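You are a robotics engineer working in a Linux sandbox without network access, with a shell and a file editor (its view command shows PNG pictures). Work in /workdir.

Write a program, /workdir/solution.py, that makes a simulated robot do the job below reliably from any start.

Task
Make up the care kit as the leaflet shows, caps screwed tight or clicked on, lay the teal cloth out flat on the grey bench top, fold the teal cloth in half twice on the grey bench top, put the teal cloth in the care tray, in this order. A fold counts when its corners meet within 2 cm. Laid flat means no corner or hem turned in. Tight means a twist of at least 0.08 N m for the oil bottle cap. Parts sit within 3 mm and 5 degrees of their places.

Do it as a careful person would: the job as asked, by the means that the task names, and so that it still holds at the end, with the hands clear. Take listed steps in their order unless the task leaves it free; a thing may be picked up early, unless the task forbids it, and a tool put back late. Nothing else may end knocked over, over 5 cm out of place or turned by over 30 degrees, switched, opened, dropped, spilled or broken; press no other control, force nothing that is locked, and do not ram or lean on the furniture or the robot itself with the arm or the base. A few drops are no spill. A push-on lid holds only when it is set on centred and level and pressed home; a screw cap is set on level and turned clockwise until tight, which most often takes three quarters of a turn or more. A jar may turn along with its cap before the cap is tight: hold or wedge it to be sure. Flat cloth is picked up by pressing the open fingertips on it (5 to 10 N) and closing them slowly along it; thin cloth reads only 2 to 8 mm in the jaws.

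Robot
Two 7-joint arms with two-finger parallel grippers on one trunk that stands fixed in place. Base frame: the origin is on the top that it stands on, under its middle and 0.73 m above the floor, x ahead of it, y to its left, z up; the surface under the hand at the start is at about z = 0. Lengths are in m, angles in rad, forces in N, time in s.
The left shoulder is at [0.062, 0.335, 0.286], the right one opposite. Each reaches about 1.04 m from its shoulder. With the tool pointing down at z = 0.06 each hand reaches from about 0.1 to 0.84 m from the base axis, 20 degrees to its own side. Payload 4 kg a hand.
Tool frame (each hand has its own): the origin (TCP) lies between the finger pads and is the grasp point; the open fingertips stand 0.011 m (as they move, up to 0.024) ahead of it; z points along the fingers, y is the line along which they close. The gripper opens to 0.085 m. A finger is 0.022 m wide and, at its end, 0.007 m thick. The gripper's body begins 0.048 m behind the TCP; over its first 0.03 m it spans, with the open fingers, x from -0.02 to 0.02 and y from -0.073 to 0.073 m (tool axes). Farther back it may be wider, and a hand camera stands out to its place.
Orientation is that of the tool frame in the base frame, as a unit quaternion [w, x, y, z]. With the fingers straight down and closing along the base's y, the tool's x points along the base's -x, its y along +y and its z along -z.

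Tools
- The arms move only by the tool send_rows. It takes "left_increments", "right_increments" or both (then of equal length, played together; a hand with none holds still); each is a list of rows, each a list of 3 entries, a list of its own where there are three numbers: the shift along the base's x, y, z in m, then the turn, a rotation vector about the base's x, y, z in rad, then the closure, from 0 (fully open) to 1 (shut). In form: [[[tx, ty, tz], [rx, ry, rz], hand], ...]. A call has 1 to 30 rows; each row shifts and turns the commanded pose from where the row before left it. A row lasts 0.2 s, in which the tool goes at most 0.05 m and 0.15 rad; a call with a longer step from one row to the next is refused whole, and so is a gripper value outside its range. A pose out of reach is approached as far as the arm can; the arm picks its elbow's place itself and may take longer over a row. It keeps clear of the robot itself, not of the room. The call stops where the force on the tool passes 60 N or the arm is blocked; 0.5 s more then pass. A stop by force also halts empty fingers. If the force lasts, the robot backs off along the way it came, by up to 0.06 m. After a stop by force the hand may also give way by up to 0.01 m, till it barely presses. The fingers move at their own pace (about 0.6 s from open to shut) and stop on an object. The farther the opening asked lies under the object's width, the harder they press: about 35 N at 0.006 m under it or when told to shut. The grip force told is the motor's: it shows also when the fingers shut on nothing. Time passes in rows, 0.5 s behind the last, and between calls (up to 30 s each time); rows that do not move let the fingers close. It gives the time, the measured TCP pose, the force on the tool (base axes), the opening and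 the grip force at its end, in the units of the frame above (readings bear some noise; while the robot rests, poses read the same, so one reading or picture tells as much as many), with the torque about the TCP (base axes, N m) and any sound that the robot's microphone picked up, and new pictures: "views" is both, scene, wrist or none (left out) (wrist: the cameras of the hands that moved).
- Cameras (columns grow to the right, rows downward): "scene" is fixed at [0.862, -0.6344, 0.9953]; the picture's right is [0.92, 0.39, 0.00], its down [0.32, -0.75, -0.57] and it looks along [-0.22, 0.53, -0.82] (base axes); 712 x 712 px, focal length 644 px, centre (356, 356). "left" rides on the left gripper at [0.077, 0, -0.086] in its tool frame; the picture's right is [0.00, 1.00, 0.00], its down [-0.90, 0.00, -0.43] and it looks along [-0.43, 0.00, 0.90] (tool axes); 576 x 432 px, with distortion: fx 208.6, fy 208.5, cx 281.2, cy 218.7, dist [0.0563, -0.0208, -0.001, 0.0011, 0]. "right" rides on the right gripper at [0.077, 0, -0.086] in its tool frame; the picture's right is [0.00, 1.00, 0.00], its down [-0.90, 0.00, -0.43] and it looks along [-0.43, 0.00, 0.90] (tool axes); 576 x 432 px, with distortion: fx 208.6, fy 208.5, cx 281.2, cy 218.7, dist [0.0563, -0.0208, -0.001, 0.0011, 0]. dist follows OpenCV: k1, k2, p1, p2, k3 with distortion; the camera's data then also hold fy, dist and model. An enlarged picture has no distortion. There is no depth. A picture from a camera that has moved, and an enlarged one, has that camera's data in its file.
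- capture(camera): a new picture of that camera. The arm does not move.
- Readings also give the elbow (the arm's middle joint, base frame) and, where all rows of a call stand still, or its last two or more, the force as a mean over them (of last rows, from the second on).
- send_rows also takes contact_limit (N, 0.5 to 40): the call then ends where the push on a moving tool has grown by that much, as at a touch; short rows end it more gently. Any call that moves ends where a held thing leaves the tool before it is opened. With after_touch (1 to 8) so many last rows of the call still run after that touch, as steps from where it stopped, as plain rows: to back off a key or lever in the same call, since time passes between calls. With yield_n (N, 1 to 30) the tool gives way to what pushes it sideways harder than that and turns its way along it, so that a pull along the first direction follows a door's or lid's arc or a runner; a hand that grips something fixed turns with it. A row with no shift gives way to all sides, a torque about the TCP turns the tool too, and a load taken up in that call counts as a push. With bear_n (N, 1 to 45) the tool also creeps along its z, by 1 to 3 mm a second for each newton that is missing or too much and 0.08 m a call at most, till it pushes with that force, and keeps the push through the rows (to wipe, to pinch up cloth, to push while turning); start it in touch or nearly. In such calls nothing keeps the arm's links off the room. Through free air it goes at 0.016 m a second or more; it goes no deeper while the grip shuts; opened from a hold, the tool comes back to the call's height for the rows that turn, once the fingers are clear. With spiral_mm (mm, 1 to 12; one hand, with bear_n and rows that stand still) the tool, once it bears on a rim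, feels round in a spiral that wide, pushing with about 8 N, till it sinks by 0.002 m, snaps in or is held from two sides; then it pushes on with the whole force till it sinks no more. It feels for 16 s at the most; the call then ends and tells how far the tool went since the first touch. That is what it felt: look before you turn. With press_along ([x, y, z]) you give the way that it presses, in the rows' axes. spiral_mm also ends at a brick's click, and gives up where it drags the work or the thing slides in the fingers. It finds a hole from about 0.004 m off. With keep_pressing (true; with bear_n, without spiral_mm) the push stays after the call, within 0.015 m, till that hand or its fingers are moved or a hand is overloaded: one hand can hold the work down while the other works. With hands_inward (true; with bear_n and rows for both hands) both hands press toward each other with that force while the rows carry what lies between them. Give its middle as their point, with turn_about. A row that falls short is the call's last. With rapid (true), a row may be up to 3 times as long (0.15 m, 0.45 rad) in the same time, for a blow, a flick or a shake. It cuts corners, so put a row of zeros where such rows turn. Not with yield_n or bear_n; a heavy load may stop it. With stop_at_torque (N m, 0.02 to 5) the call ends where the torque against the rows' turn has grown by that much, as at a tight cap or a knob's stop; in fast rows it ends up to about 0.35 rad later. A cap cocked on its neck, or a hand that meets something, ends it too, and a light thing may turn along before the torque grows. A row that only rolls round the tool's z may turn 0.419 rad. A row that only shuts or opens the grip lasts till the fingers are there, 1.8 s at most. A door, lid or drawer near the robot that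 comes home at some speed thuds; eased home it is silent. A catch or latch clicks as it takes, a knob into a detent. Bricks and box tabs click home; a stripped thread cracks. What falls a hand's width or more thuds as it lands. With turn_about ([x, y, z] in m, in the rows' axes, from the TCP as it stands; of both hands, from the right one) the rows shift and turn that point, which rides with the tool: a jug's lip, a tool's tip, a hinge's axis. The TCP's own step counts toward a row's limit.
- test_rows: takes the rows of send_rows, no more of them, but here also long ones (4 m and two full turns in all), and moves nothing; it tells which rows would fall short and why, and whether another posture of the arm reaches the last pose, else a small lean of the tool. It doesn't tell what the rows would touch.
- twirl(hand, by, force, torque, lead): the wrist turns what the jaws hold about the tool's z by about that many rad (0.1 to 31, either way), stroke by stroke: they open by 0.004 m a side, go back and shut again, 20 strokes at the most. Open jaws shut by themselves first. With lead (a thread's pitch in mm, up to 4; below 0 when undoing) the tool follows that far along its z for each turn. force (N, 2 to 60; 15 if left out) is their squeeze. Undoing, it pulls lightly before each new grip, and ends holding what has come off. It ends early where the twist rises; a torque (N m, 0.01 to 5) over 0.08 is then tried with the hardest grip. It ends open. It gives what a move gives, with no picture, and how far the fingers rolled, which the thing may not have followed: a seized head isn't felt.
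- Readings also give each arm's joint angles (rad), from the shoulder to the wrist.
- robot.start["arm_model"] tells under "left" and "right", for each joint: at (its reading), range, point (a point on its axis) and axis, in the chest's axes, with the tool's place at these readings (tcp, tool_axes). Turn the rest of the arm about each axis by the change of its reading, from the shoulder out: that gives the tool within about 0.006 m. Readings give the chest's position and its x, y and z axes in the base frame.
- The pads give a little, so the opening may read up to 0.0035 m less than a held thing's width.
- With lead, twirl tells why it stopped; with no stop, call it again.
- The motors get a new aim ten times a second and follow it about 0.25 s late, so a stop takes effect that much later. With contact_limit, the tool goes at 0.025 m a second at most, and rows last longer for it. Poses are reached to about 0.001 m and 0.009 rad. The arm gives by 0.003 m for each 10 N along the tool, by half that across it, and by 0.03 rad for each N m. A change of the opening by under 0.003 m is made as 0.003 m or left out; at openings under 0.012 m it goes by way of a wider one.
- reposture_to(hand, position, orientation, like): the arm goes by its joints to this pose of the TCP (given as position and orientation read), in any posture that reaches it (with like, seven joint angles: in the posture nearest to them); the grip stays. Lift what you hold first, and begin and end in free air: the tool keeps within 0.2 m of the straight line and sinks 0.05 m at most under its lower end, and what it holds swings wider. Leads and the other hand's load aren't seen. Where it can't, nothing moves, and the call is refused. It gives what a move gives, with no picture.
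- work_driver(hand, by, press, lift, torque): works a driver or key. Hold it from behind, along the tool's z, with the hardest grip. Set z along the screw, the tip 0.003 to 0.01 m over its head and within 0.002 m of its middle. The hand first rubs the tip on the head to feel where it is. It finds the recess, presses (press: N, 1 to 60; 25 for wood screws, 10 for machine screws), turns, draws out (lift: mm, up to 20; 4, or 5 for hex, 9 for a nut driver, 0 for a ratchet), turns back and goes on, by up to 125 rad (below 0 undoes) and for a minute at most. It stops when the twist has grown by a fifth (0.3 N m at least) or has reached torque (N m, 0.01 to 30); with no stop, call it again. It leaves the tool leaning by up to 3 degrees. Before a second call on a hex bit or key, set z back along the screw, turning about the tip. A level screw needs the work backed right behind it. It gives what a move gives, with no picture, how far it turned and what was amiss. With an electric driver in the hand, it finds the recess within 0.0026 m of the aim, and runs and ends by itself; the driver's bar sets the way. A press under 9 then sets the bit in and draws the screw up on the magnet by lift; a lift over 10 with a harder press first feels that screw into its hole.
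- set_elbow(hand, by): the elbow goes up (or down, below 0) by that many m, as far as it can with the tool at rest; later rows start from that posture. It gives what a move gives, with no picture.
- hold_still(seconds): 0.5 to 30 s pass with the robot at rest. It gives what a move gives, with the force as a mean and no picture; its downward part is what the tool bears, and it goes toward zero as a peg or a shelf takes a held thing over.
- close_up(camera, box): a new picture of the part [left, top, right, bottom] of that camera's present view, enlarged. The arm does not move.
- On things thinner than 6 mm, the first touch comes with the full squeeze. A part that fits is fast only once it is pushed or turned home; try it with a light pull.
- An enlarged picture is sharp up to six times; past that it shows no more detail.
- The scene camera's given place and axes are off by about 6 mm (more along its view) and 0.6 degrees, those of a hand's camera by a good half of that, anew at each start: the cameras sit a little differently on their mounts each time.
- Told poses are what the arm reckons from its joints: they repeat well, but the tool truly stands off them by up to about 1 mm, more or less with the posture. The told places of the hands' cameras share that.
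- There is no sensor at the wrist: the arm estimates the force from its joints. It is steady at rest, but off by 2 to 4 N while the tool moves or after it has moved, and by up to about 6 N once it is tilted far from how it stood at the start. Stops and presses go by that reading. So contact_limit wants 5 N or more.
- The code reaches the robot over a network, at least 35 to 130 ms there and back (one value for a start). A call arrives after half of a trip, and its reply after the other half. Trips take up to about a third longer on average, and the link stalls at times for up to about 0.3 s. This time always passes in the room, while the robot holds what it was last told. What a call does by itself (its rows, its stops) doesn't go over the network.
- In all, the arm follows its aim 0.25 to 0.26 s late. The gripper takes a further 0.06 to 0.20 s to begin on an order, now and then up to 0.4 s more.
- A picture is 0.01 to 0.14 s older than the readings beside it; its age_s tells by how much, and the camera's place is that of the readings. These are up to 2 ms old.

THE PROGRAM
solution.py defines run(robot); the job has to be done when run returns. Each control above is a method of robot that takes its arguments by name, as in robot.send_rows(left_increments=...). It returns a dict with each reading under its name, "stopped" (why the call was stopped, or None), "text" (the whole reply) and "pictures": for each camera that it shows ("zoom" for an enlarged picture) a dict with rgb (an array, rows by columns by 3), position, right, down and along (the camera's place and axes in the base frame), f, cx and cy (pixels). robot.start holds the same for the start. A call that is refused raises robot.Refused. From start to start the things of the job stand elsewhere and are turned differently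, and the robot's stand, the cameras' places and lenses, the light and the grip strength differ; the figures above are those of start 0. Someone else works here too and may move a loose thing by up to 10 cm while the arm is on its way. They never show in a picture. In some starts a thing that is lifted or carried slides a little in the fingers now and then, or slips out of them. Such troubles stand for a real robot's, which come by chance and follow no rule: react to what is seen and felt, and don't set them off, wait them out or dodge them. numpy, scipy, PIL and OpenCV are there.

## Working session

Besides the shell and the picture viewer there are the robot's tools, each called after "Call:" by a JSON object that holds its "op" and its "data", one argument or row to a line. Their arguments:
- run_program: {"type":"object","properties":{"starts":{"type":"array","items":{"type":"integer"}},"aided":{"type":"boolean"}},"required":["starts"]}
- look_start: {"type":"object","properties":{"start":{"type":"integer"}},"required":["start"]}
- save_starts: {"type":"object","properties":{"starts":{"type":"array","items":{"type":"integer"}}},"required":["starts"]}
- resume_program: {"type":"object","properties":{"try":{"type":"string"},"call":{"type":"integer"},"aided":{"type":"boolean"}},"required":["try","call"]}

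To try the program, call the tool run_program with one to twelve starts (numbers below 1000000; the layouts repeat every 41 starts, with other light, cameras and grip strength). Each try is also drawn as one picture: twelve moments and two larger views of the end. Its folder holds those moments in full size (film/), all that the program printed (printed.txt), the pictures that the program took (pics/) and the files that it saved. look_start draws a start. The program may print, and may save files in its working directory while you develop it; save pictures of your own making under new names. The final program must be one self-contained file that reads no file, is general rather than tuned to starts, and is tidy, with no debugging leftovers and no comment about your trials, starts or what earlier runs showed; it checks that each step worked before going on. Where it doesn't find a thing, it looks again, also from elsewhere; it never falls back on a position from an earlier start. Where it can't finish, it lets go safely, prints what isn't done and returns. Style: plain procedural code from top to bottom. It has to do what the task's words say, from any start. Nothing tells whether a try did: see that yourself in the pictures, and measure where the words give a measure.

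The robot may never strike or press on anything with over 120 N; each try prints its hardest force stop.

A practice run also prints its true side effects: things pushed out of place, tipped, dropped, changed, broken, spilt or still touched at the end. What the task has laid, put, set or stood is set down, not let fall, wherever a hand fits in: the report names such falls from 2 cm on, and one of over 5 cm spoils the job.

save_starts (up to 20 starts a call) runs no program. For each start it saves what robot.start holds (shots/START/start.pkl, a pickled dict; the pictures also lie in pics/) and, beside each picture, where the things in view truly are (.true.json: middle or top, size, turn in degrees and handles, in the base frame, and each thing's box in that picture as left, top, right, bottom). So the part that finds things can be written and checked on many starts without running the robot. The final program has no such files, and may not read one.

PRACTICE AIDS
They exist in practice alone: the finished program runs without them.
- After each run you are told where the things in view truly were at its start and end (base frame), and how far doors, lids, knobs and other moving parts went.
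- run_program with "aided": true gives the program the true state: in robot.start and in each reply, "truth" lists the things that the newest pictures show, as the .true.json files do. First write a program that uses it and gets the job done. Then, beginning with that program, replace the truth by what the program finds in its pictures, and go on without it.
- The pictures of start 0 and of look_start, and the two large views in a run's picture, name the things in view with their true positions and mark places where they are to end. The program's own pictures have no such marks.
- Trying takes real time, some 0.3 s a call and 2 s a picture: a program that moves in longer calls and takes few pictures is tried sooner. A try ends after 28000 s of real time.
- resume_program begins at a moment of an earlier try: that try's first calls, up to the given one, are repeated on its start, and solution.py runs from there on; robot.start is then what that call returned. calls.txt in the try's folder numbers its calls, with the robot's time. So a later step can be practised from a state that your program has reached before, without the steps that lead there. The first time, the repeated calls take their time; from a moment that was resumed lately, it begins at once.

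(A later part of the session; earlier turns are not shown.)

```bash
cd /workdir && ls && wc -l src/*.py && cat src/c_cloth.py
```

```text
build.sh
cz.py
exp
fs.py
hang.py
hs.py
kk.py
kl.sh
kv.py
lay.py
lg.sh
mkset.py
mock.py
mockc.py
mockk.py
pics
plans.py
runs
shots
solution.py
src
start0
tmp
tools.py
vs.py
zc.py
  301 src/a_core.py
  121 src/b_sight.py
  305 src/b_things.py
  466 src/bb_kit.py
  470 src/c_cloth.py
   80 src/z_dev.py
 1743 total


# ---------------------------------------------------------------- seeing the cloth

CLOTH = 0.293


def free_middle():
    """The middle of the bench between the leaflet, the front edge and the tray."""
    c, R = S["tray"]
    return vec(0.548, min(-0.03, (c + np.vstack(TRAY_PIECES) @ R.T)[:, 1].min() - 0.19), 0)


def outline(v, centre, z):
    """The cloth's outline, counterclockwise with a point every millimetre."""
    mask, _ = plan_view(v, centre, 0.45, z, image=tinted(v, "cloth"))
    mask = cv2.morphologyEx((mask > 0.5).astype(np.uint8), cv2.MORPH_CLOSE, np.ones((5, 5), np.uint8))
    contours, _ = cv2.findContours(mask, cv2.RETR_EXTERNAL, cv2.CHAIN_APPROX_NONE)
    if not contours or max(map(cv2.contourArea, contours)) < 3000:
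        return None
    P = (max(contours, key=cv2.contourArea)[:, 0, ::-1] + 0.5) * 0.001 - 0.45 + centre[:2]
    P = ndimage.gaussian_filter1d(P if spread(P) > 0 else P[::-1], 1.2, axis=0, mode="wrap")
    way = np.r_[0, np.cumsum(np.linalg.norm(np.roll(P, -1, 0) - P, axis=1))]
    steps = np.arange(0, way[-1], 0.001)
    S["dbg"] = v
    return np.column_stack([np.interp(steps, way[:-1], P[:, 0]), np.interp(steps, way[:-1], P[:, 1]), 0 * steps])


def spread(P):
    """The share of the open cloth's area that an outline encloses."""
    return float(np.sum(P[:, 0] * np.roll(P[:, 1], -1) - P[:, 1] * np.roll(P[:, 0], -1))) / 2 / CLOTH ** 2


def part_hands():
    """Takes each hand to its own side, one at a time; by the joints where the straight way is barred."""
    for h in ("right", "left", "right"):
        if not done(go(h, vec(0.45, 0.45 * SIDE_OF[h], 0.33), down(-np.pi))):
            by_joints(h)


def look_at_cloth(centre=None, z=0.003):
    """The outline from above; looks again from elsewhere while the cloth is not wholly in view."""
    centre = free_middle() if centre is None else centre
    for shift in (0.25, -0.15, 0.4, 0):
        p = hand_for_eye("left", at(centre + 0.05 * EX, 0.43), down(-np.pi))
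        legs = ({h: (at(S[h]["p"], max(S[h]["p"][2], 0.2)), None, OPEN) for h in HANDS},
                {"left": (p, leaned("left", p, down(-np.pi), span=0.7)), "right": (vec(0.42, -0.45, 0.28), down(-np.pi))})
        if not done(move(*legs)):
            part_hands()
            move(legs[1])
        v = snap("left", centre, 0.29, 0.0)
        P = outline(v, centre, z)
        if P is not None and in_picture(v, project(v, P), 6).all():
            return P
        centre = free_middle() + shift * EY if P is None else P.mean(0)
    raise Failed("the cloth was not found")


def turning(P, reach):
    before, after = P - np.roll(P, reach, 0), np.roll(P, -reach, 0) - P
    return np.arctan2(np.cross(before, after)[:, 2], (before * after).sum(1))


def vertices(P):
    turn = turning(P, 10) + turning(P, 22)
    return np.flatnonzero((turn == ndimage.maximum_filter1d(turn, 31, mode="wrap")) & (turn > 1.1))


def inward(P, i):
    return unit(unit(P[i - 40] - P[i]) + unit(P[(i + 40) % len(P)] - P[i]))


def four_sides(P):
    """Fits four straight sides to an outline. Gives their corners, counterclockwise, and how far it strays from them."""
    u = heading(np.radians(cv2.minAreaRect((P[:, :2] * 1000).astype(np.float32))[2]))
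    w = np.cross(EZ, u)
    ends = [int(np.argmax(P @ d)) for d in (u + w, w - u, -u - w, u - w)]
    normals, offsets = [], []
    for i, j in zip(ends, ends[1:] + ends[:1]):
        side = P[(i + np.arange((j - i) % len(P) + 2)) % len(P), :2]
        dx, dy, x, y = cv2.fitLine((1000 * side).astype(np.float32), cv2.DIST_L1, 0, 0.01, 0.01)[:, 0]
        normal = vec(dy, -dx) * np.sign(vec(dx, dy) @ (side[-1] - side[0]))
        normals.append(normal)
        offsets.append(normal @ vec(x, y) / 1000)
    normals, offsets = np.array(normals), np.array(offsets)
    K = np.array([at(np.linalg.lstsq(normals[[k - 1, k]], offsets[[k - 1, k]], rcond=None)[0], 0) for k in range(4)])
    return K, float(abs((P[:, :2] @ normals.T - offsets).max(1)).max())


def sides_of(K):
    return np.linalg.norm(np.roll(K, -1, 0) - K, axis=1)


def lies_flat(P, slack):
    """Whether the outline has the open cloth's sides and corners, but for so much."""
    K, stray = four_sides(P)
    cut = np.linalg.norm(P[:, None] - K, axis=2).min(0)
    trace("FLAT", slack, spread(P), sides_of(K), cut, stray)
    return sides_of(K).min() > CLOTH - 0.004 - slack and cut.max() < 0.75 * slack and stray < 0.003 + 0.5 * slack


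def hems(P, trailing):
    """Pairs of the outline's vertices, the likeliest ends of a hem first: sharp, square, a hem apart and trailing."""
    found, corners = [], vertices(P)
    sharp, skew = np.minimum(turning(P, 8), 1.4), abs(turning(P, 20) - 1.5)
    behind = ((P @ trailing).max() - P @ trailing) / np.ptp(P @ trailing)
    for i, j in itertools.permutations(corners, 2):
        run = (i + np.arange((j - i) % len(P) + 1)) % len(P)
        if 0.13 < norm(P[j] - P[i]) < CLOTH + 0.015 and len(run) < 420:
            bulge = np.ptp(P[run] @ np.cross(EZ, unit(P[j] - P[i])))
            passed = sum(max(0, sharp[k] - 0.8) for k in corners if k in run[1:-1])
            score = 1.9 * sharp[[i, j]].min() - 0.8 * skew[[i, j]].sum() - 1.4 * behind[[i, j]].min() - 17 * bulge
            found.append((score - 0.01 * abs(len(run) - 1000 * CLOTH) - 0.4 * passed, i, j))
    return [(i, j) for score, i, j in sorted(found, reverse=True) if score > -1.5]


def well_on(P, p, step, closing, bite):
    """Steps on from p till both fingertips stand on the cloth; gives that place and the line to close along."""
    contour = (1000 * P[:, :2]).astype(np.float32)

    def depth(q):
        fingers = [1000 * (q + side * closing * (bite / 2 + 0.0035))[:2] for side in (-1, 1)]
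        return min(7, *(cv2.pointPolygonTest(contour, tuple(finger), True) for finger in fingers))
    return max((p + t * step for t in np.arange(0, 0.055, 0.001)), key=depth), closing


# ---------------------------------------------------------------- handling the cloth

HOLD = 0.002


def tips(h):
    return S[h]["p"] + reach_of_tips(S[h]["gap"]) * S[h]["R"][:, 2]


def holds(h):
    return S[h]["squeeze"] > 1.5 and S[h]["gap"] < 0.02


def yaw_range(h, p):
    """The yaws that the last wrist joint allows at p, with some room."""
    middle = bearing(p - shoulder(h)) - np.pi * SIDE_OF[h]
    return middle - 2.72, middle + 2.72


def tips_at(h, p, yaw, gap=HOLD, splay=0 * EZ, level=True):
    """The pose with the fingertips' lowest edge at p; level keeps both fingers at one height."""
    R = down(np.clip(yaw, *yaw_range(h, p)))
    R = leaned(h, p + 0.02 * EZ, rot(R[:, 1] * (splay @ R[:, 1])) @ R, R[:, 1] if level else None, 0.675)
    return p + EZ * 0.011 * abs(R[2, 0]) - reach_of_tips(gap) * R[:, 2], R, gap


def easy_yaw(h, p, closing, turn=0.0, later=None, outward=0 * EZ):
    """Of the two yaws that close the fingers along a line, the one that suits the wrist now and after a turn."""
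    def cost(yaw):
        over = [abs(a - np.clip(a, *yaw_range(h, q))) for a, q in ((yaw, p), (yaw + turn, p if later is None else later))]
        return 2 * over[0] + over[1] + heading(yaw) @ outward
    return min(bearing(closing) + np.pi * np.arange(-3.5, 4), key=cost)


def fits(poses):
    """Whether hands in these poses are over the bench, in reach and clear of the things and of each other."""
    points = [p + 0.005 * EZ + hand_points(gap) @ R.T for p, R, gap in poses.values()]
    if len(points) == 2 and np.linalg.norm(points[0][:, None] - points[1], axis=2).min() < 0.02:
        return False
    if max(hand[:12, 0].max() for hand in points) > 0.74:
        return False
    return room(np.vstack(points), ["bench"]) > 0.006 and all(arm_span(h, p, R) < 0.695 for h, (p, R, _) in poses.items())


def arms_apart(poses):
    """How far, seen from above, either wrist keeps from the other arm."""
    wrists = {h: p - 0.31 * R[:, 2] for h, (p, R, _) in poses.items()}
    return min(np.linalg.norm((np.linspace(shoulder(h), wrists[h], 40) - wrists[other])[:, :2], axis=1).min()
               for h, other in (HANDS, HANDS[::-1]))


def way_onto(poses):
    """Legs that turn the hands while they are high and well apart, and then set them down."""
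    return [{h: (p + vec(0, 0.08 * SIDE_OF[h], 0.17), R, gap) for h, (p, R, gap) in poses.items()},
            {h: (p + 0.07 * EZ, R, gap) for h, (p, R, gap) in poses.items()}, poses]


def lift_off(hands):
    move({h: (S[h]["p"] + 0.08 * EZ,) for h in hands}, {h: (S[h]["p"] + vec(0, 0.05 * SIDE_OF[h], 0.19),) for h in hands})


def unpinch(shifts, gap):
    """Opens the fingers while they press and shift, so that they smooth the pleats out, and lifts off."""
    move({**{h: () for h in shifts}, "rows": 2},
         {**{h: (S[h]["p"] + shift, None, gap) for h, shift in shifts.items()}, "rows": round(gap / 0.011), "ease": True}, bear_n=5)
    lift_off(shifts)


def pinch(poses, force=7):
    """Presses the open fingers on the cloth, shuts them by steps and tries a small lift; lets go unless each hand holds."""
    if not done(move(*way_onto(poses))):
        return False
    bite = max(gap for _, _, gap in poses.values())
    still = {h: () for h in poses}
    move({**still, "rows": 3}, {**{h: (None, None, 0.016) for h in poses}, "rows": round(bite / 0.012 - 1.3), "ease": True},
         {**{h: (None, None, HOLD) for h in poses}, "rows": 3}, bear_n=force)
    for _ in range(2):
        if any(S[h]["gap"] > 0.0045 and S[h]["squeeze"] < 15 for h in poses):
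            move({**still, "rows": 3}, bear_n=force)
    pressed = {h: (S[h]["p"] + 0.002 * EZ,) for h in poses}
    move({h: (S[h]["p"] + 0.014 * EZ,) for h in poses}, {"rows": 1})
    trace("GAPS", [S[h]["gap"] for h in poses], [S[h]["squeeze"] for h in poses], bite, force)
    if all(map(holds, poses)):
        return True
    move(pressed)
    unpinch({h: 0 * EZ for h in poses}, bite)
    return False


def abreast(stroke, middle, share=1.0, speed=0.18, slack=0.0):
    """A leg that brings the two pinches either side of middle, with a share of the stroke's turn made."""
    leg, turn = {"speed": speed}, share * stroke["turn"]
    for h, side in SIDE_OF.items():
        out = side * heading(stroke["line"] + turn)
        leg[h] = tips_at(h, middle + out * (stroke["span"] - slack) / 2, stroke["yaws"][h] + turn, HOLD,
                         np.cross(EZ, out) * stroke["splay"], share == 0 or middle[2] < 0.03 and stroke["level"])
    return leg


def plan_stroke(holds_on, goals, bite, level=False, z=0.003):
    """Plans to pinch the cloth with both hands and lay it down elsewhere, the pinched edge leading.

    holds_on: choices of two grips, each a point and the line to close along, and of the side that is to lead.
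    goals: choices of the way to lay it and where the pinches are to end.
    """
    strokes = []
    for (grips, outer), order, (way, end) in itertools.product(holds_on, (1, -1), goals):
        ends, closings = zip(*grips[::order])
        line, span = np.pi / 2 + wrap(bearing(ends[0] - ends[1]) - np.pi / 2), norm(ends[0] - ends[1])
        outer = heading(line + np.pi / 2) * np.sign(outer @ heading(line + np.pi / 2))
        turn = wrap(bearing(way) - bearing(outer))
        if max(abs(line - np.pi / 2), abs(line + turn - np.pi / 2)) > 2.05:
            continue
        stroke = dict(line=line, turn=turn, span=span, way=way, end=end, start=(ends[0] + ends[1]) / 2, level=level, bite=bite,
                      splay=0.09 * (span < 0.17), yaws={}, poses={}, closings=dict(zip(HANDS, closings)))
        for h, p, closing in zip(HANDS, ends, closings):
            out = SIDE_OF[h] * heading(line)
            yaw = easy_yaw(h, p, closing, turn, end + rot(EZ * turn) @ out * span / 2, out * (4 if stroke["splay"] else 0.1))
            stroke["yaws"][h] = yaw
            stroke["poses"][h] = tips_at(h, p + z * EZ, yaw, bite, np.cross(EZ, out) * stroke["splay"])
        lean = max(np.arccos(-R[2, 2]) for _, R, _ in stroke["poses"].values())
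        apart = arms_apart(stroke["poses"])
        if lean < 0.45 and apart > 0.095 and fits(stroke["poses"]):
            strokes.append((abs(turn) + 4 * lean + 0.5 * abs(line + turn - np.pi / 2) + 20 * max(0, 0.15 - apart), stroke))
    for cost, stroke in sorted(strokes, key=lambda s: s[0]):
        if reachable(*way_onto(stroke["poses"]), abreast(stroke, at(stroke["start"], 0.15), 0), abreast(stroke, stroke["end"] + 0.05 * EZ)):
            trace("STROKE", cost, np.degrees([stroke["line"], stroke["turn"], *stroke["yaws"].values()]).round(), stroke["span"], stroke["way"])
            return stroke
    trace("NOSTROKE", len(strokes))
    return None


def pull_taut(stroke, limit):
    """Draws the hands slowly apart, up to a span or till the cloth is taut, and leaves it just so."""
    for _ in range(4):
        span = norm(tips("left") - tips("right"))
        if span > limit - 0.004 or not all(map(holds, HANDS)):
            break
        before = S["right"]["force"][1] - S["left"]["force"][1]
        rows = int((limit - span) / 0.004) + 1
        move({**{h: (S[h]["p"] + side * EY * (limit - span) / 2,) for h, side in SIDE_OF.items()}, "rows": rows}, contact_limit=3.5)
        if S["right"]["force"][1] - S["left"]["force"][1] > max(before + 2, 3):
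            span = norm(tips("left") - tips("right")) - 0.008
            break
    trace("SPAN", stroke["span"], limit, span, S["left"]["force"], S["right"]["force"])
    stroke["span"] = span


def put_down(stroke, back):
    """Ends a stroke that went wrong, where it began or where it was to end, with both hands empty."""
    trace("PUTDOWN", back)
    high = max(tips(h)[2] for h in HANDS)
    legs = [abreast(stroke, at(stroke["start"], z), 0) for z in (high, 0.012)]
    for _ in range(3):
        if done(move(*legs if back or high < 0.17 and norm(tips("left") + tips("right") - 2 * at(stroke["start"], high)) < 0.03
                     else [abreast(stroke, stroke["end"] + 0.012 * EZ)])):
            break
    move({**{h: (None, None, stroke["bite"]) for h in HANDS}})
    lift_off(HANDS)


def lift_and_lay(stroke, length, limit=0.0, run_up=0.056, over=0.0, slack=0.0):
    """Lifts and lays what is pinched, with so much cloth hanging under the fingers; tells whether both still hold."""
    start, way, end = stroke["start"], stroke["way"], stroke["end"]
    top = max(over, end[2]) + length + 0.026
    midway = at(end - way * (length + run_up) * 0.55, top)
    legs = [abreast(stroke, at(start, z), 0, 0.15) for z in (0.03, min(top, 0.15))]
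    legs += [abreast(stroke, at(start + t * (midway - start), top), t) for t in (0.33, 0.67, 1)]
    if done(move(*legs)) and all(map(holds, HANDS)):
        if limit > stroke["span"]:
            pull_taut(stroke, limit)
        first = end - way * (length + run_up) + EZ * (length + 0.026)
        if done(move(abreast(stroke, first, speed=0.12), {"rows": 4})) and all(map(holds, HANDS)):
            snap("scene", at(first, length / 2), length / 2 + 0.1)
            path = ((length - 0.03 + run_up / 2, length - 0.029, 0.24, 0), (0.045 + run_up / 7, 0.042, 0.18, 0),
                    (0.013, 0.012, 0.14, 0), (0, 0, 0.05, slack))
            if done(move(*[abreast(stroke, end - back * way + z * EZ, 1, speed, give) for back, z, speed, give in path])):
                return True
    put_down(stroke, over > 0)
    return False


def ease_off(way, bite):
    """Opens the fingers from a fold, tips its ridge forward and lifts off."""
    move({h: (None, None, 0.6 * bite) for h in HANDS},
         {**{h: (S[h]["p"] + (0.8 * bite - 0.008) * way + 0.004 * EZ,) for h in HANDS}, "speed": 0.05})
    lift_off(HANDS)


# ---------------------------------------------------------------- opening, folding and stowing the cloth

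def smooth_out(P):
    """Presses on opposite corners and draws them apart, as long as a diagonal is short."""
    for _ in range(3):
        K = four_sides(P)[0]
        pairs = [sorted(K[[k, k + 2]], key=lambda p: -p[1]) for k in (0, 1)]
        outs = [unit(a - b) for a, b in pairs]
        out = min(outs, key=lambda d: np.ptp(P @ d))
        short = CLOTH * 2 ** 0.5 - np.ptp(P @ out)
        if short < 0.009 or not lies_flat(P, 0.036):
            break
        ends = {h: P[np.argmax(P @ out * side)] for h, side in SIDE_OF.items()}
        poses = {h: tips_at(h, p - 0.02 * SIDE_OF[h] * out + 0.003 * EZ, easy_yaw(h, p, out), 0.0) for h, p in ends.items()}
        trace("SMOOTH", short)
        if not fits(poses) or not reachable(*way_onto(poses)) or not done(move(*way_onto(poses))):
            break
        move({"left": (), "right": (), "rows": 2},
             {**{h: (S[h]["p"] + side * out * (min(short, 0.03) / 2 + 0.003),) for h, side in SIDE_OF.items()}, "speed": 0.025}, bear_n=5)
        lift_off(HANDS)
        P = look_at_cloth()
        show(P, [], "smoothed")
    return P


def by_one_hand(P, attempt):
    """Hangs the cloth from one of the points that stick out farthest and draws it out; gives the way that it trails."""
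    points = sorted(vertices(P), key=lambda k: -norm(P[k] - P.mean(0)) + 0.3 * P[k, 1] + 0.03 * np.sin(attempt * k))
    for k, h in itertools.product([*points, *range(0, len(P), 50)], HANDS[::-1]):
        p, closing = well_on(P, P[k], inward(P, k), inward(P, k), 0.052)
        poses = {h: tips_at(h, p + 0.003 * EZ, easy_yaw(h, p, closing), 0.052)}
        if fits(poses):
            break
    else:
        raise Failed("there is no way to take the cloth")
    show(P, [p], "one")
    if h == "right":
        go("left", vec(0.45, 0.47, 0.3))
    if pinch(poses):
        middle, yaw = free_middle() - 0.02 * EX, yaw_of(S[h]["R"])
        yaw = easy_yaw(h, p, S[h]["R"][:, 1], outward=-9 * heading(yaw))
        first, last = (0.17, -0.24) if h == "right" else (-0.2, 0.12)
        move({h: (at(S[h]["p"], 0.25),), "speed": 0.18},
             {h: tips_at(h, middle + vec(0, first, 0.38), yaw, level=False), "speed": 0.18},
             {h: tips_at(h, middle + vec(0, last, 0.015), yaw, level=False), "speed": 0.18})
        go(h, gap=0.04)
        lift_off([h])
    return -SIDE_OF[h] * EY


def by_the_ends(P, trailing):
    """Grips on the far ends of a heap. One keeps well beside the corner there, so that the two flaps hang unequal."""
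    few = np.arange(0, len(P), 4)
    far = np.linalg.norm(P[few, None] - P[few], axis=2)
    i, j = sorted(few[list(np.unravel_index(np.argmax(far), far.shape))], key=lambda k: P[k] @ trailing)
    tip = np.argmax(turning(P, 8) * (np.linalg.norm(P - P[j], axis=1) < 0.08))
    beside = np.argmax(np.linalg.norm(P - P[i], axis=1) * (np.linalg.norm(P - P[tip], axis=1) > 0.07))
    head = well_on(P, P[i], inward(P, i), -inward(P, i), 0.052)
    for k in (beside, j) if turning(P, 8)[tip] > 0.95 else (j,):
        along = unit(P[(k + 20) % len(P)] - P[k - 20])
        into = np.cross(EZ, along)
        for closing in (along, -into) if turning(P, 20)[k] < 0.8 else (-into, along):
            grips = [head, well_on(P, P[k] + 0.015 * into, into, closing, 0.052)]
            yield [(grips, side * np.cross(P[k] - P[i], EZ)) for side in (1, -1)]


def by_a_hem(P, trailing, bite, skip):
    """Grips on the ends of the likeliest hems, closing along the hem or, where the hands need the room, across it."""
    pairs = hems(P, trailing)[:4]
    for i, j in pairs[skip % max(len(pairs), 1):] + pairs[:skip % max(len(pairs), 1)]:
        u = unit(P[j] - P[i])
        w = np.cross(EZ, u)
        ends = [(well_on(P, P[k] + 0.015 * w, d, -d, bite), well_on(P, P[k] + 0.015 * d, w, -w, bite)) for k, d in ((i, u), (j, -u))]
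        for grips in itertools.product(*ends):
            yield [(grips, -w)]


def open_cloth():
    """Lifts and lays the cloth by its likeliest hem till it lies flat; gives its outline then."""
    middle, trailing, heaped, best, stale, misses = free_middle(), EY, True, 0.0, 0, 0
    for attempt in range(S.get("tries", 24)):
        P = look_at_cloth()
        if lies_flat(P, 0.036):
            show(P, [], "near")
            P = smooth_out(P)
            if lies_flat(P, 0.008 + 0.0015 * min(stale, 4)):
                return P
        area = spread(P)
        if not misses:
            best, stale = (area, 0) if area > best + 0.06 else (best, stale + 1)
        heaped = heaped and area < 0.45 or area < 0.25
        bite = 0.052 if heaped else 0.04 + 0.006 * min(misses, 2)
        choices = by_the_ends(P, trailing) if heaped else by_a_hem(P, trailing, bite, misses // 2 + stale // 2)
        goals = [(way, middle + (0.133 - 0.035 * heaped) * way - 0.04 * heaped * EY + 0.004 * EZ) for way in (EX, -EX)]
        strokes = (plan_stroke(choice, goals, bite, True) for choice in choices)
        stroke = None if stale > 1 and area < 0.68 or misses > 3 else next(filter(None, strokes), None)
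        if not stroke:
            trailing, heaped, best, stale, misses = by_one_hand(P, attempt), True, 0.0, 0, 0
            continue
        show(P, [p for p, _, _ in stroke["poses"].values()], "ends" if heaped else "hem")
        if not pinch(stroke["poses"]):
            misses += 1
            continue
        along = sum(abs(d @ heading(stroke["line"])) for d in stroke["closings"].values())
        limit = CLOTH - 0.03 - along * (bite - 0.005) if area > 0.7 else 0.3
        stroke["span"] = max(min(0.155, stroke["span"]), min(stroke["span"] - 0.3 * along * bite, limit))
        if lift_and_lay(stroke, 0.262, limit, slack=0.01):
            unpinch({h: rot(EZ * stroke["turn"]) @ d * (bite / 2 + 0.007) for h, d in stroke["closings"].items()}, bite)
            trailing = -stroke["way"]
        heaped, misses = False, 0
    raise Failed("the cloth would not lie flat")


def fold(P, goals, bites, force):
    """Pinches an oblong at both ends of the line that halves its longer sides, and lays it down doubled."""
    for bite in bites:
        K = four_sides(P)[0]
        holds_on = []
        for k in (0, 1):
            if sides_of(K)[k] > 0.8 * CLOTH:
                a, b = (K[k] + K[k + 1]) / 2, (K[k + 2] + K[k - 1]) / 2
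                along = np.cross(EZ, unit(a - b))
                holds_on += [([(a - 0.018 * unit(a - b), along), (b + 0.018 * unit(a - b), along)], side * along) for side in (1, -1)]
        stroke = plan_stroke(holds_on, goals, bite, z=0.005)
        if not stroke:
            return False
        show(P, [p for p, _, _ in stroke["poses"].values()], "fold %.3f" % bite)
        if pinch(stroke["poses"], force):
            if not lift_and_lay(stroke, (CLOTH - bite) / 2 + 0.002):
                return False
            ease_off(stroke["way"], bite)
            return True
        P = look_at_cloth()
    return False


def stow(P, outer, kind):
    """Pinches the folded cloth near its last fold and lays it into the tray's compartment."""
    K = four_sides(P)[0]
    k = np.argmax((K + np.roll(K, 1, 0)) @ outer)
    along = unit(K[k] - K[k - 1])
    outer = np.cross(along, EZ)
    bite, depth = ((0.064, 0.048), (0.054, 0.043))[kind]
    grips = [(K[k] - 0.018 * along - depth * outer, outer), (K[k - 1] + 0.018 * along - depth * outer, outer)]
    c, R = S["tray"]
    length = CLOTH / 2 - depth - bite / 2 + 0.002
    stroke = plan_stroke([(grips, outer)], [(-R[:, 1], c + R @ vec(0, 0.043 - length, 0.017))], bite, z=0.009)
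    if not stroke:
        return False
    show(P, [p for p, _ in grips], "stow %d" % kind)
    if not pinch(stroke["poses"], 10) or not lift_and_lay(stroke, length + 0.005, run_up=0.024, over=0.04 + 0.085 * (R[1, 1] < -0.4)):
        return False
    snap("scene", at(stroke["end"], 0.02), 0.1)
    unpinch({h: stroke["way"] * 0.04 for h in HANDS}, 0.078)
    return True
```

```bash
cd /workdir && cat src/a_core.py && cat exp/c8.py && cat src/z_dev.py && cat build.sh
```

```text
import itertools

import numpy as np
import cv2
from scipy import ndimage
from scipy.optimize import least_squares
from scipy.spatial.transform import Rotation

HANDS = ("left", "right")
EX, EY, EZ = np.eye(3)
OPEN = 0.085
SIDE_OF = {"left": 1, "right": -1}
S = {}


class Failed(Exception):
    """A step could not be done."""


# ---------------------------------------------------------------- geometry

def vec(*a):
    return np.array(a, float)


def norm(v):
    return float(np.linalg.norm(v))


def unit(v):
    return np.asarray(v, float) / max(norm(v), 1e-12)


def rot(v):
    return cv2.Rodrigues(np.array(v, float))[0]


def rotvec(R):
    return Rotation.from_matrix(R).as_rotvec()


def wrap(a):
    return (a + np.pi) % (2 * np.pi) - np.pi


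def heading(a):
    return vec(np.cos(a), np.sin(a), 0)


def bearing(v):
    return float(np.arctan2(v[1], v[0]))


def at(p, z):
    return vec(p[0], p[1], z)


def frame(z, y):
    """Axes (as columns) with the given z and with y as near to the given one as can be."""
    z = unit(z)
    x = unit(np.cross(y, z))
    return np.column_stack([x, np.cross(z, x), z])


def down(yaw, lean=0.0):
    """Tool pointing down, its camera looking along the heading yaw; lean swings the fingers that way."""
    return frame(-EZ * np.cos(lean) + heading(yaw) * np.sin(lean), heading(yaw + np.pi / 2))


def yaw_of(R):
    return bearing(R[:, 1]) - np.pi / 2


# ---------------------------------------------------------------- motion

def note(reply):
    """Keeps the readings of a reply, and what was heard."""
    S["heard"] += " ".join(line for line in reply.get("text", "").split("\n") if line.startswith("heard"))
    for h in HANDS:
        if h + "_position" in reply:
            w, x, y, z = reply[h + "_orientation"]
            S[h].update(p=vec(*reply[h + "_position"]), R=Rotation.from_quat([x, y, z, w]).as_matrix(),
                        gap=reply[h + "_finger_gap"], force=vec(*reply[h + "_contact_force"]),
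                        q=vec(*reply[h + "_joint angles"]), squeeze=reply[h + "_grip_force"])
    return reply


def resync(h):
    """Takes the measured pose as the commanded one."""
    S[h].update(aim=S[h]["p"].copy(), aim_R=S[h]["R"].copy())


def begin(robot):
    S.update(robot=robot, first=robot.start, left={}, right={}, scene={}, things={}, placed=[], held=None, heard="")
    note(robot.start)
    for h in HANDS:
        S[h]["grip"] = closure(S[h]["gap"])
        resync(h)


def closure(gap):
    return float(np.clip(1 - gap / OPEN, 0, 1))


def reach_of_tips(gap):
    """How far the fingertips stand ahead of the TCP."""
    return 0.024 - 0.013 * (gap / OPEN) ** 2.6


def shoulder(h):
    return vec(0.06, 0.33 * SIDE_OF[h], 0.286)


def turn_between(h, p0, R0, roll, p1, R1):
    """Splits a turn into a swing of the tool's z and a roll round it that the last wrist joint allows."""
    axis = np.cross(R0[:, 2], R1[:, 2])
    swing = unit(axis) * np.arctan2(norm(axis), R0[:, 2] @ R1[:, 2])
    twist = float(rotvec((rot(swing) @ R0).T @ R1)[2])
    swept = wrap(bearing(p1 - 0.31 * R1[:, 2] - shoulder(h)) - bearing(p0 - 0.31 * R0[:, 2] - shoulder(h)))
    ends = [(roll + SIDE_OF[h] * (t + swept), t) for t in (twist, twist - 2 * np.pi, twist + 2 * np.pi)]
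    end, twist = min(ends, key=lambda e: 20 * max(0, abs(e[0]) - 3.0) + abs(e[1]))
    return swing, twist, end


def roll_along(h, poses):
    """The largest angle of the last wrist joint, and all its turning, on a way through these poses."""
    p, R, roll = S[h]["aim"], S[h]["aim_R"], S[h]["q"][6]
    most, turns = 0.0, []
    for p1, R1 in poses:
        _, twist, roll = turn_between(h, p, R, roll, p1, R1)
        p, R, most = p1, R1, max(most, abs(roll))
        turns.append(abs(twist))
    return most, turns


def arm_span(h, p, R):
    """From the shoulder to the wrist."""
    return norm(p - 0.31 * R[:, 2] - shoulder(h))


def leaned(h, p, R, axis=None, span=0.69):
    """The axes R, leaned no more than it takes to reach p with a bent elbow."""
    if axis is None:
        axis = unit(np.cross(p - shoulder(h), EZ))
    options = [rot(axis * a) @ R for a in sorted(np.radians(np.arange(-40, 41, 2)), key=abs)]
    return min(options, key=lambda option: max(arm_span(h, p, option), span))


def rows_for(legs, coarse=False):
    """Poses for legs such as {"left": (position, axes, gap), "speed": m a second}; None keeps what is."""
    hands = [h for h in HANDS if any(h in leg for leg in legs)]
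    state = {h: [S[h]["aim"], S[h]["aim_R"], S[h]["grip"], S[h]["q"][6]] for h in hands}
    poses = {h: [] for h in hands}
    for leg in legs:
        parts, n = {}, leg.get("rows", 1)
        for h in hands:
            p0, R0, g0, roll = state[h]
            p1, R1, gap = (tuple(leg.get(h, ())) + (None,) * 3)[:3]
            p1, R1 = (p0 if p1 is None else vec(*p1)), (R0 if R1 is None else R1)
            g1 = g0 if gap is None else closure(gap)
            swing, twist, roll = turn_between(h, p0, R0, roll, p1, R1)
            n = max(n, norm(p1 - p0) / (0.2 * leg.get("speed", 0.24)), np.hypot(norm(swing), twist) / 0.147)
            parts[h], state[h] = (p0, p1, R0, swing, twist, g0, g1), [p1, R1, g1, roll]
        n = int(np.ceil(min(n / 6, 4) if coarse else n - 1e-6))
        for h, (p0, p1, R0, swing, twist, g0, g1) in parts.items():
            for t in np.arange(1, n + 1) / n:
                g = g0 + t * (g1 - g0) if leg.get("ease") else g1
                poses[h].append((p0 + t * (p1 - p0), rot(t * swing) @ R0 @ rot(EZ * t * twist), g))
    return poses


def increments(poses):
    rows = {}
    for h, path in poses.items():
        before = [(S[h]["aim"], S[h]["aim_R"], 0)] + path
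        rows[h + "_increments"] = [[(p - p0).tolist(), rotvec(R @ R0.T).tolist(), float(np.clip(g, 0, 1))]
                                   for (p0, R0, _), (p, R, g) in zip(before, path)]
    return rows


def reachable(*legs):
    try:
        text = S["robot"].test_rows(**increments(rows_for(legs, coarse=True)))["text"]
    except S["robot"].Refused as refusal:
        text = "fall short " + str(refusal)
    trace("test", text)
    return "fall short" not in text


def miss(h):
    """How far the hand is from its commanded pose, a turn counting as the way it makes 0.15 m off."""
    return max(norm(S[h]["p"] - S[h]["aim"]), 0.15 * norm(rotvec(S[h]["R"] @ S[h]["aim_R"].T)))


def move(*legs, **options):
    """Plays the legs one after the other; gives the last reply, with "done" if nothing stopped them."""
    poses = rows_for(legs)
    count = len(next(iter(poses.values())))
    for first in range(0, count, 30):
        part = {h: path[first:first + 30] for h, path in poses.items()}
        reply = note(S["robot"].send_rows(**increments(part), **options))
        for h, path in part.items():
            S[h].update(zip(("aim", "aim_R", "grip"), path[-1]))
        if not reply["stopped"] and "bear_n" not in options and max(map(miss, part)) > 0.003:
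            reply = note(S["robot"].send_rows(**increments({h: path[-1:] for h, path in part.items()})))
        reply["done"] = not reply["stopped"] and ("bear_n" in options or max(map(miss, part)) < 0.014)
        trace("move", reply, poses)
        for h in part:
            if reply["stopped"] or "bear_n" in options or (miss(h) > 0.002 and norm(S[h]["force"]) < 8):
                resync(h)
        if not reply["done"]:
            break
    return reply


def done(reply):
    return reply["done"]


def go(h, p=None, R=None, gap=None, speed=0.24, **options):
    return move({h: (p, R, gap), "speed": speed}, **options)


# ---------------------------------------------------------------- pictures

def view_of(camera, pic):
    """A picture with its camera's place, corrected by what is known of the mount."""
    v = dict(rgb=pic["rgb"], camera=camera, f=pic["f"], fy=pic.get("fy", pic["f"]), cx=pic["cx"], cy=pic["cy"],
             dist=pic.get("dist"), told_p=vec(*pic["position"]),
             told_R=Rotation.from_matrix(np.column_stack([pic["right"], pic["down"], pic["along"]])).as_matrix())
    if camera in HANDS:
        v.update(tcp=S[camera]["p"].copy(), tool=S[camera]["R"].copy(), gap=S[camera]["gap"])
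    return mounted(v, S[camera].get("mount", np.zeros(6)))


def mounted(v, mount):
    return dict(v, p=v["told_p"] + v["told_R"] @ mount[:3], R=v["told_R"] @ rot(mount[3:]))


def project(v, points):
    q = (np.asarray(points, float) - v["p"]) @ v["R"]
    z = np.maximum(q[..., 2], 1e-3)
    x, y = q[..., 0] / z, q[..., 1] / z
    if v["dist"] is not None:
        k1, k2, p1, p2, _ = v["dist"]
        r2 = np.minimum(x * x + y * y, 3.0)
        s = 1 + k1 * r2 + k2 * r2 * r2
        x, y = x * s + 2 * p1 * x * y + p2 * (r2 + 2 * x * x), y * s + p1 * (r2 + 2 * y * y) + 2 * p2 * x * y
    return np.stack([v["f"] * x + v["cx"] - 0.5, v["fy"] * y + v["cy"] - 0.5], -1)


def ray(v, pixel):
    return unit(v["R"] @ vec((pixel[0] + 0.5 - v["cx"]) / v["f"], (pixel[1] + 0.5 - v["cy"]) / v["fy"], 1))


def camera_now(camera):
    """The camera's whole view as it stands now, without a picture."""
    first = S["first"]
    v = view_of(camera, first["pictures"][camera])
    if camera in HANDS:
        w, x, y, z = first[camera + "_orientation"]
        turn = S[camera]["R"] @ Rotation.from_quat([x, y, z, w]).as_matrix().T
        v["told_p"] = S[camera]["p"] + turn @ (v["told_p"] - vec(*first[camera + "_position"]))
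        v["told_R"] = turn @ v["told_R"]
    return mounted(v, np.zeros(6))


def snap(camera, centre, radius, height=None):
    """An enlarged picture of a ball round centre, or of a drum of that half height."""
    v = camera_now(camera)
    if height is None:
        across = frame(centre - v["p"], v["R"][:, 1])
        rim = [centre + radius * across @ heading(a) for a in np.arange(12) * np.pi / 6]
    else:
        rim = [centre + radius * heading(a) + EZ * z for a in np.arange(12) * np.pi / 6 for z in (-height, height)]
    uv = project(v, rim)
    size = vec(v["rgb"].shape[1], v["rgb"].shape[0])
    low, high = np.clip(uv.min(0), 0, size), np.clip(uv.max(0), 0, size)
    half = np.minimum(np.maximum((high - low) / 2, size / 12), size / 2)
    middle = np.clip((low + high) / 2, half, size - half)
    box = [int(round(b)) for b in (*(middle - half), *(middle + half))]
    reply = note(S["robot"].close_up(camera=camera, box=box))
    v = view_of(camera, reply["pictures"]["zoom"])
    trace("snap", reply, v)
    return v


def hand_for_eye(h, eye, R):
    """Where the TCP has to be for the hand's camera to be at eye."""
    return vec(*eye) - R @ vec(0.077, 0, -0.086)


def plan_view(v, centre, half, z=0.0, pitch=0.001, image=None):
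    """The picture redrawn on the level z: rows run along x, columns along y. Also gives what was in view."""
    n = int(round(2 * half / pitch))
    steps = (np.arange(n) + 0.5) * pitch - half
    x, y = np.meshgrid(centre[0] + steps, centre[1] + steps, indexing="ij")
    uv = project(v, np.stack([x, y, np.full_like(x, z)], -1)).astype(np.float32)
    image = v["rgb"] if image is None else image
    seen = cv2.remap(np.ones(image.shape[:2], np.uint8), uv[..., 0], uv[..., 1], cv2.INTER_NEAREST) > 0
    return cv2.remap(image, uv[..., 0], uv[..., 1], cv2.INTER_LINEAR), seen
def run(robot):
    dev_begin(robot); S['tries']=10
    try:
        ready_arms(); calibrate_left()
        S['things']={n:seat_of(n) for n in NAMES}
        m=free_middle()
        for round in range(1):
            P=open_cloth()
            if not fold(P,[(heading(a),m+0.03*EY+0.058*heading(a)+0.007*EZ) for a in (np.pi/2+0.1,-np.pi/2+0.1,np.pi/2-0.1,-np.pi/2-0.1)],(0.04,0.052),7): continue
            P=look_at_cloth(); log('SIDES',four_sides(P)[1],sides_of(four_sides(P)[0])); snap('left',P.mean(0),0.19,0.0)
            way=EX*np.sign(-S['tray'][1][:,1]@vec(1,0.3,0))
            if not fold(P,[(way,m+0.03*EY+0.04*way+0.01*EZ)],((0.058,0.07,0.084)[S['sid']%3],0.084),10): continue
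            P=look_at_cloth(); log('SIDES',four_sides(P)[1],sides_of(four_sides(P)[0])); snap('left',P.mean(0),0.12,0.0)
            if not stow(P,way,S['sid']%2): continue
            P=look_at_cloth(S['tray'][0]-0.035*S['tray'][1][:,1],0.01); show(P,[],'end'); snap('left',P.mean(0),0.12,0.0)
            return
        show(look_at_cloth(),[],'failed')
    except Failed as e:
        log('FAILED',e); print('FAILED',e); show(look_at_cloth(),[],'failed')

# ---- development helpers
import time, pickle, os
from PIL import Image
T0=time.time(); CNT=[0]; TRUTH={}
def fmt(x):
    if isinstance(x,np.ndarray): return str(np.round(x,4).tolist())
    if isinstance(x,(float,np.floating)): return str(round(float(x),4))
    if isinstance(x,(list,tuple)): return '('+' '.join(fmt(y) for y in x)+')'
    if isinstance(x,dict): return '{'+' '.join(str(k)+':'+fmt(y) for k,y in x.items())+'}'
    return str(x)
def log(*a):
    with open('log.txt','a') as f: f.write(' '.join(fmt(x) for x in a)+'\n')
def keep_truth(reply):
    for t in reply.get('truth') or []:
        TRUTH[t['name']+(' top' if 'top' in t and t['name']=='care tray' else '')]=t
def trace(kind,*a):
    if kind=='move':
        reply,poses=a; off={h:miss(h)>0.014 for h in poses}
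        keep_truth(reply)
        extra=reply['text'].split('chest axes')[1].split('\n',1)[1:]
        log('  mv t=%.1f w=%d'%(reply['clock'],time.time()-T0),*[(h[0],len(poses[h]),S[h]['p'],'e',np.round(1000*(S[h]['p']-S[h]['aim']),1),'gap',S[h]['gap'],S[h]['squeeze'],'F',S[h]['force'],'q7',S[h]['q'][6],'OFF' if off[h] else '') for h in poses],*[e[:400].replace('\n',' ') for e in extra if not e.startswith('stops so far') or reply['stopped']])
    elif kind=='snap':
        reply,v=a
        keep_truth(reply)
        CNT[0]+=1; v['id']=CNT[0]
        ok,buf=cv2.imencode('.png',v['rgb'][...,::-1]); open('v%03d.png'%CNT[0],'wb').write(buf.tobytes())
        pickle.dump(dict({k:x for k,x in v.items() if k!='rgb'},truth=dict(TRUTH)),open('v%03d.pkl'%CNT[0],'wb'))
        log('  snap',CNT[0],v['camera'])
    elif kind=='test':
        if 'every row' not in a[0]: log('  test',a[0][:330].replace('\n',' '))
    elif kind=='found':
        n=a[0]; t=TRUTH.get(TN[n])
        if n not in S['things']: log('NOTFOUND',*a)
        else:
            c,R=S['things'][n]
            log('found',n,a[1],middle_of(n,c,R),'tilt %.1f yaw %.0f'%(np.degrees(np.arccos(min(1,R[2,2]))),np.degrees(bearing(R[:,0]))),*(('err',np.round(1000*(middle_of(n,c,R)-t['centre']),1),t['tilt'],t['yaw']) if t else ()))
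    elif kind=='survey':
        log('SURVEY t=%d'%(time.time()-T0),[(n,np.round(np.array(off_seat(n))*(1000,1000,57),1)) for n in S['placed'][-1:] if n in S['things']])
    elif kind=='img':
        Image.fromarray(a[1]).save('d%03d_%s.png'%(CNT[0],a[0]))
    else: log(kind,*a)
IDS={(0.4754, 0.432, 0.3127): 0, (0.3919, 0.5143, 0.3505): 1, (0.4647, 0.5045, 0.2773): 2, (0.3949, 0.3744, 0.3131): 3, (0.4372, 0.4503, 0.3449): 4, (0.4168, 0.3496, 0.292): 5, (0.4627, 0.4927, 0.2627): 6, (0.4794, 0.5658, 0.2987): 7, (0.442, 0.4768, 0.2466): 8, (0.4069, 0.477, 0.3294): 9, (0.4994, 0.4907, 0.326): 10, (0.4241, 0.5352, 0.335): 11, (0.4317, 0.4536, 0.2793): 12, (0.516, 0.4579, 0.2992): 13, (0.4185, 0.4665, 0.3023): 14, (0.4406, 0.4909, 0.2819): 15, (0.4945, 0.5117, 0.2654): 16, (0.4664, 0.5258, 0.2838): 17, (0.2601, 0.7613, 0.2477): 18, (0.4245, 0.4613, 0.2662): 19, (0.4976, 0.4952, 0.251): 20, (0.4447, 0.4432, 0.2562): 21, (0.3929, 0.427, 0.3225): 22, (0.4583, 0.5027, 0.334): 23, (0.4159, 0.4688, 0.2643): 24, (0.4575, 0.5974, 0.2679): 25, (0.4112, 0.4731, 0.278): 26, (0.3949, 0.4362, 0.3239): 27, (0.4059, 0.4524, 0.288): 28, (0.3978, 0.3708, 0.3398): 29}
def start_id(): return IDS.get(tuple(S["robot"].start["left_position"]),-1)

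def dev_begin(robot):
    if 'left_position' not in robot.start or 'right_position' not in robot.start: robot.start.update(robot.hold_still(seconds=0.5))
    begin(robot); keep_truth(robot.start); S['sid']=start_id()
    if not all(c in (robot.start.get('pictures') or {}) for c in ('left','right','scene')):
        pics={}
        for c in ('left','right','scene'):
            r=note(robot.capture(camera=c)); pics[c]=r['pictures'][c]; keep_truth(r)
        S['first']=dict(note(robot.hold_still(seconds=0.5)),pictures=pics)
    for h in HANDS:
        if S[h]['gap']<0.012: S[h]['grip']=1.0
def show(P,marks=(),text=''):
    v=S['dbg']; centre=at(P.mean(0),0); centre=free_middle() if centre[1]<0.15 else centre; half=0.24
    img,_=plan_view(v,centre,half,0.003); img=np.clip(img*(130/max(np.median(img[img>0]),1)),0,255).astype(np.uint8)
    def px(k): q=((vec(*k[:2])-centre[:2]+half)*1000).astype(int); return int(q[1]),int(q[0])
    t=TRUTH.get('teal cloth'); text='%d %s A%.2f'%(S['sid'],text,spread(P))
    for q in P[::6]: cv2.circle(img,px(q),1,(255,255,255),-1)
    if t:
        for i,k in enumerate(t['own_corners']):
            cv2.circle(img,px(k),4,(255,0,0),2); cv2.putText(img,'%d'%i,(px(k)[0]+5,px(k)[1]),0,0.8,(255,255,0),2)
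        C=np.array(t['own_corners']); d=np.sort([norm(C[i]-C[j]) for i in range(4) for j in range(i)])
        log('TRUTH',text,t['lies_open'],t['top_z'],'pairs',np.round(1000*d),t['own_corners']); text+=' o%.2f'%(t['lies_open'])
    for m in marks: cv2.circle(img,px(m),9,(255,255,255),3)
    img=np.ascontiguousarray(img[20:460]); cv2.putText(img,text,(3,435),0,0.9,(255,255,255),2)
    S['shown']=S.get('shown',0)+1
    trace('img','%02d_plan'%S['shown'],img)
def drawn(v,name,c,R):
    img=v['rgb'].copy(); P,n=edges_of(name)(c,R,v)
    for u in project(v,c+P@R.T):
        if in_picture(v,u): img[int(round(u[1])),int(round(u[0]))]=(0,255,0)
    return img
TN={OIL:'worktop oil bottle',SOAP:'wood soap bottle',TIN:'beeswax tin',OIL_CAP:'oil bottle cap',SOAP_CAP:'soap bottle cap',LID:'beeswax tin lid'}

def run_no():
    import re
    m=re.findall(r'(\d\d\d)_',os.getcwd()); return int(m[-1]) if m else -1
#!/bin/bash
cd /workdir; cat src/*.py "$@" > solution.py; python3 -c "import ast;ast.parse(open('solution.py').read())"; wc -l solution.py; date
```

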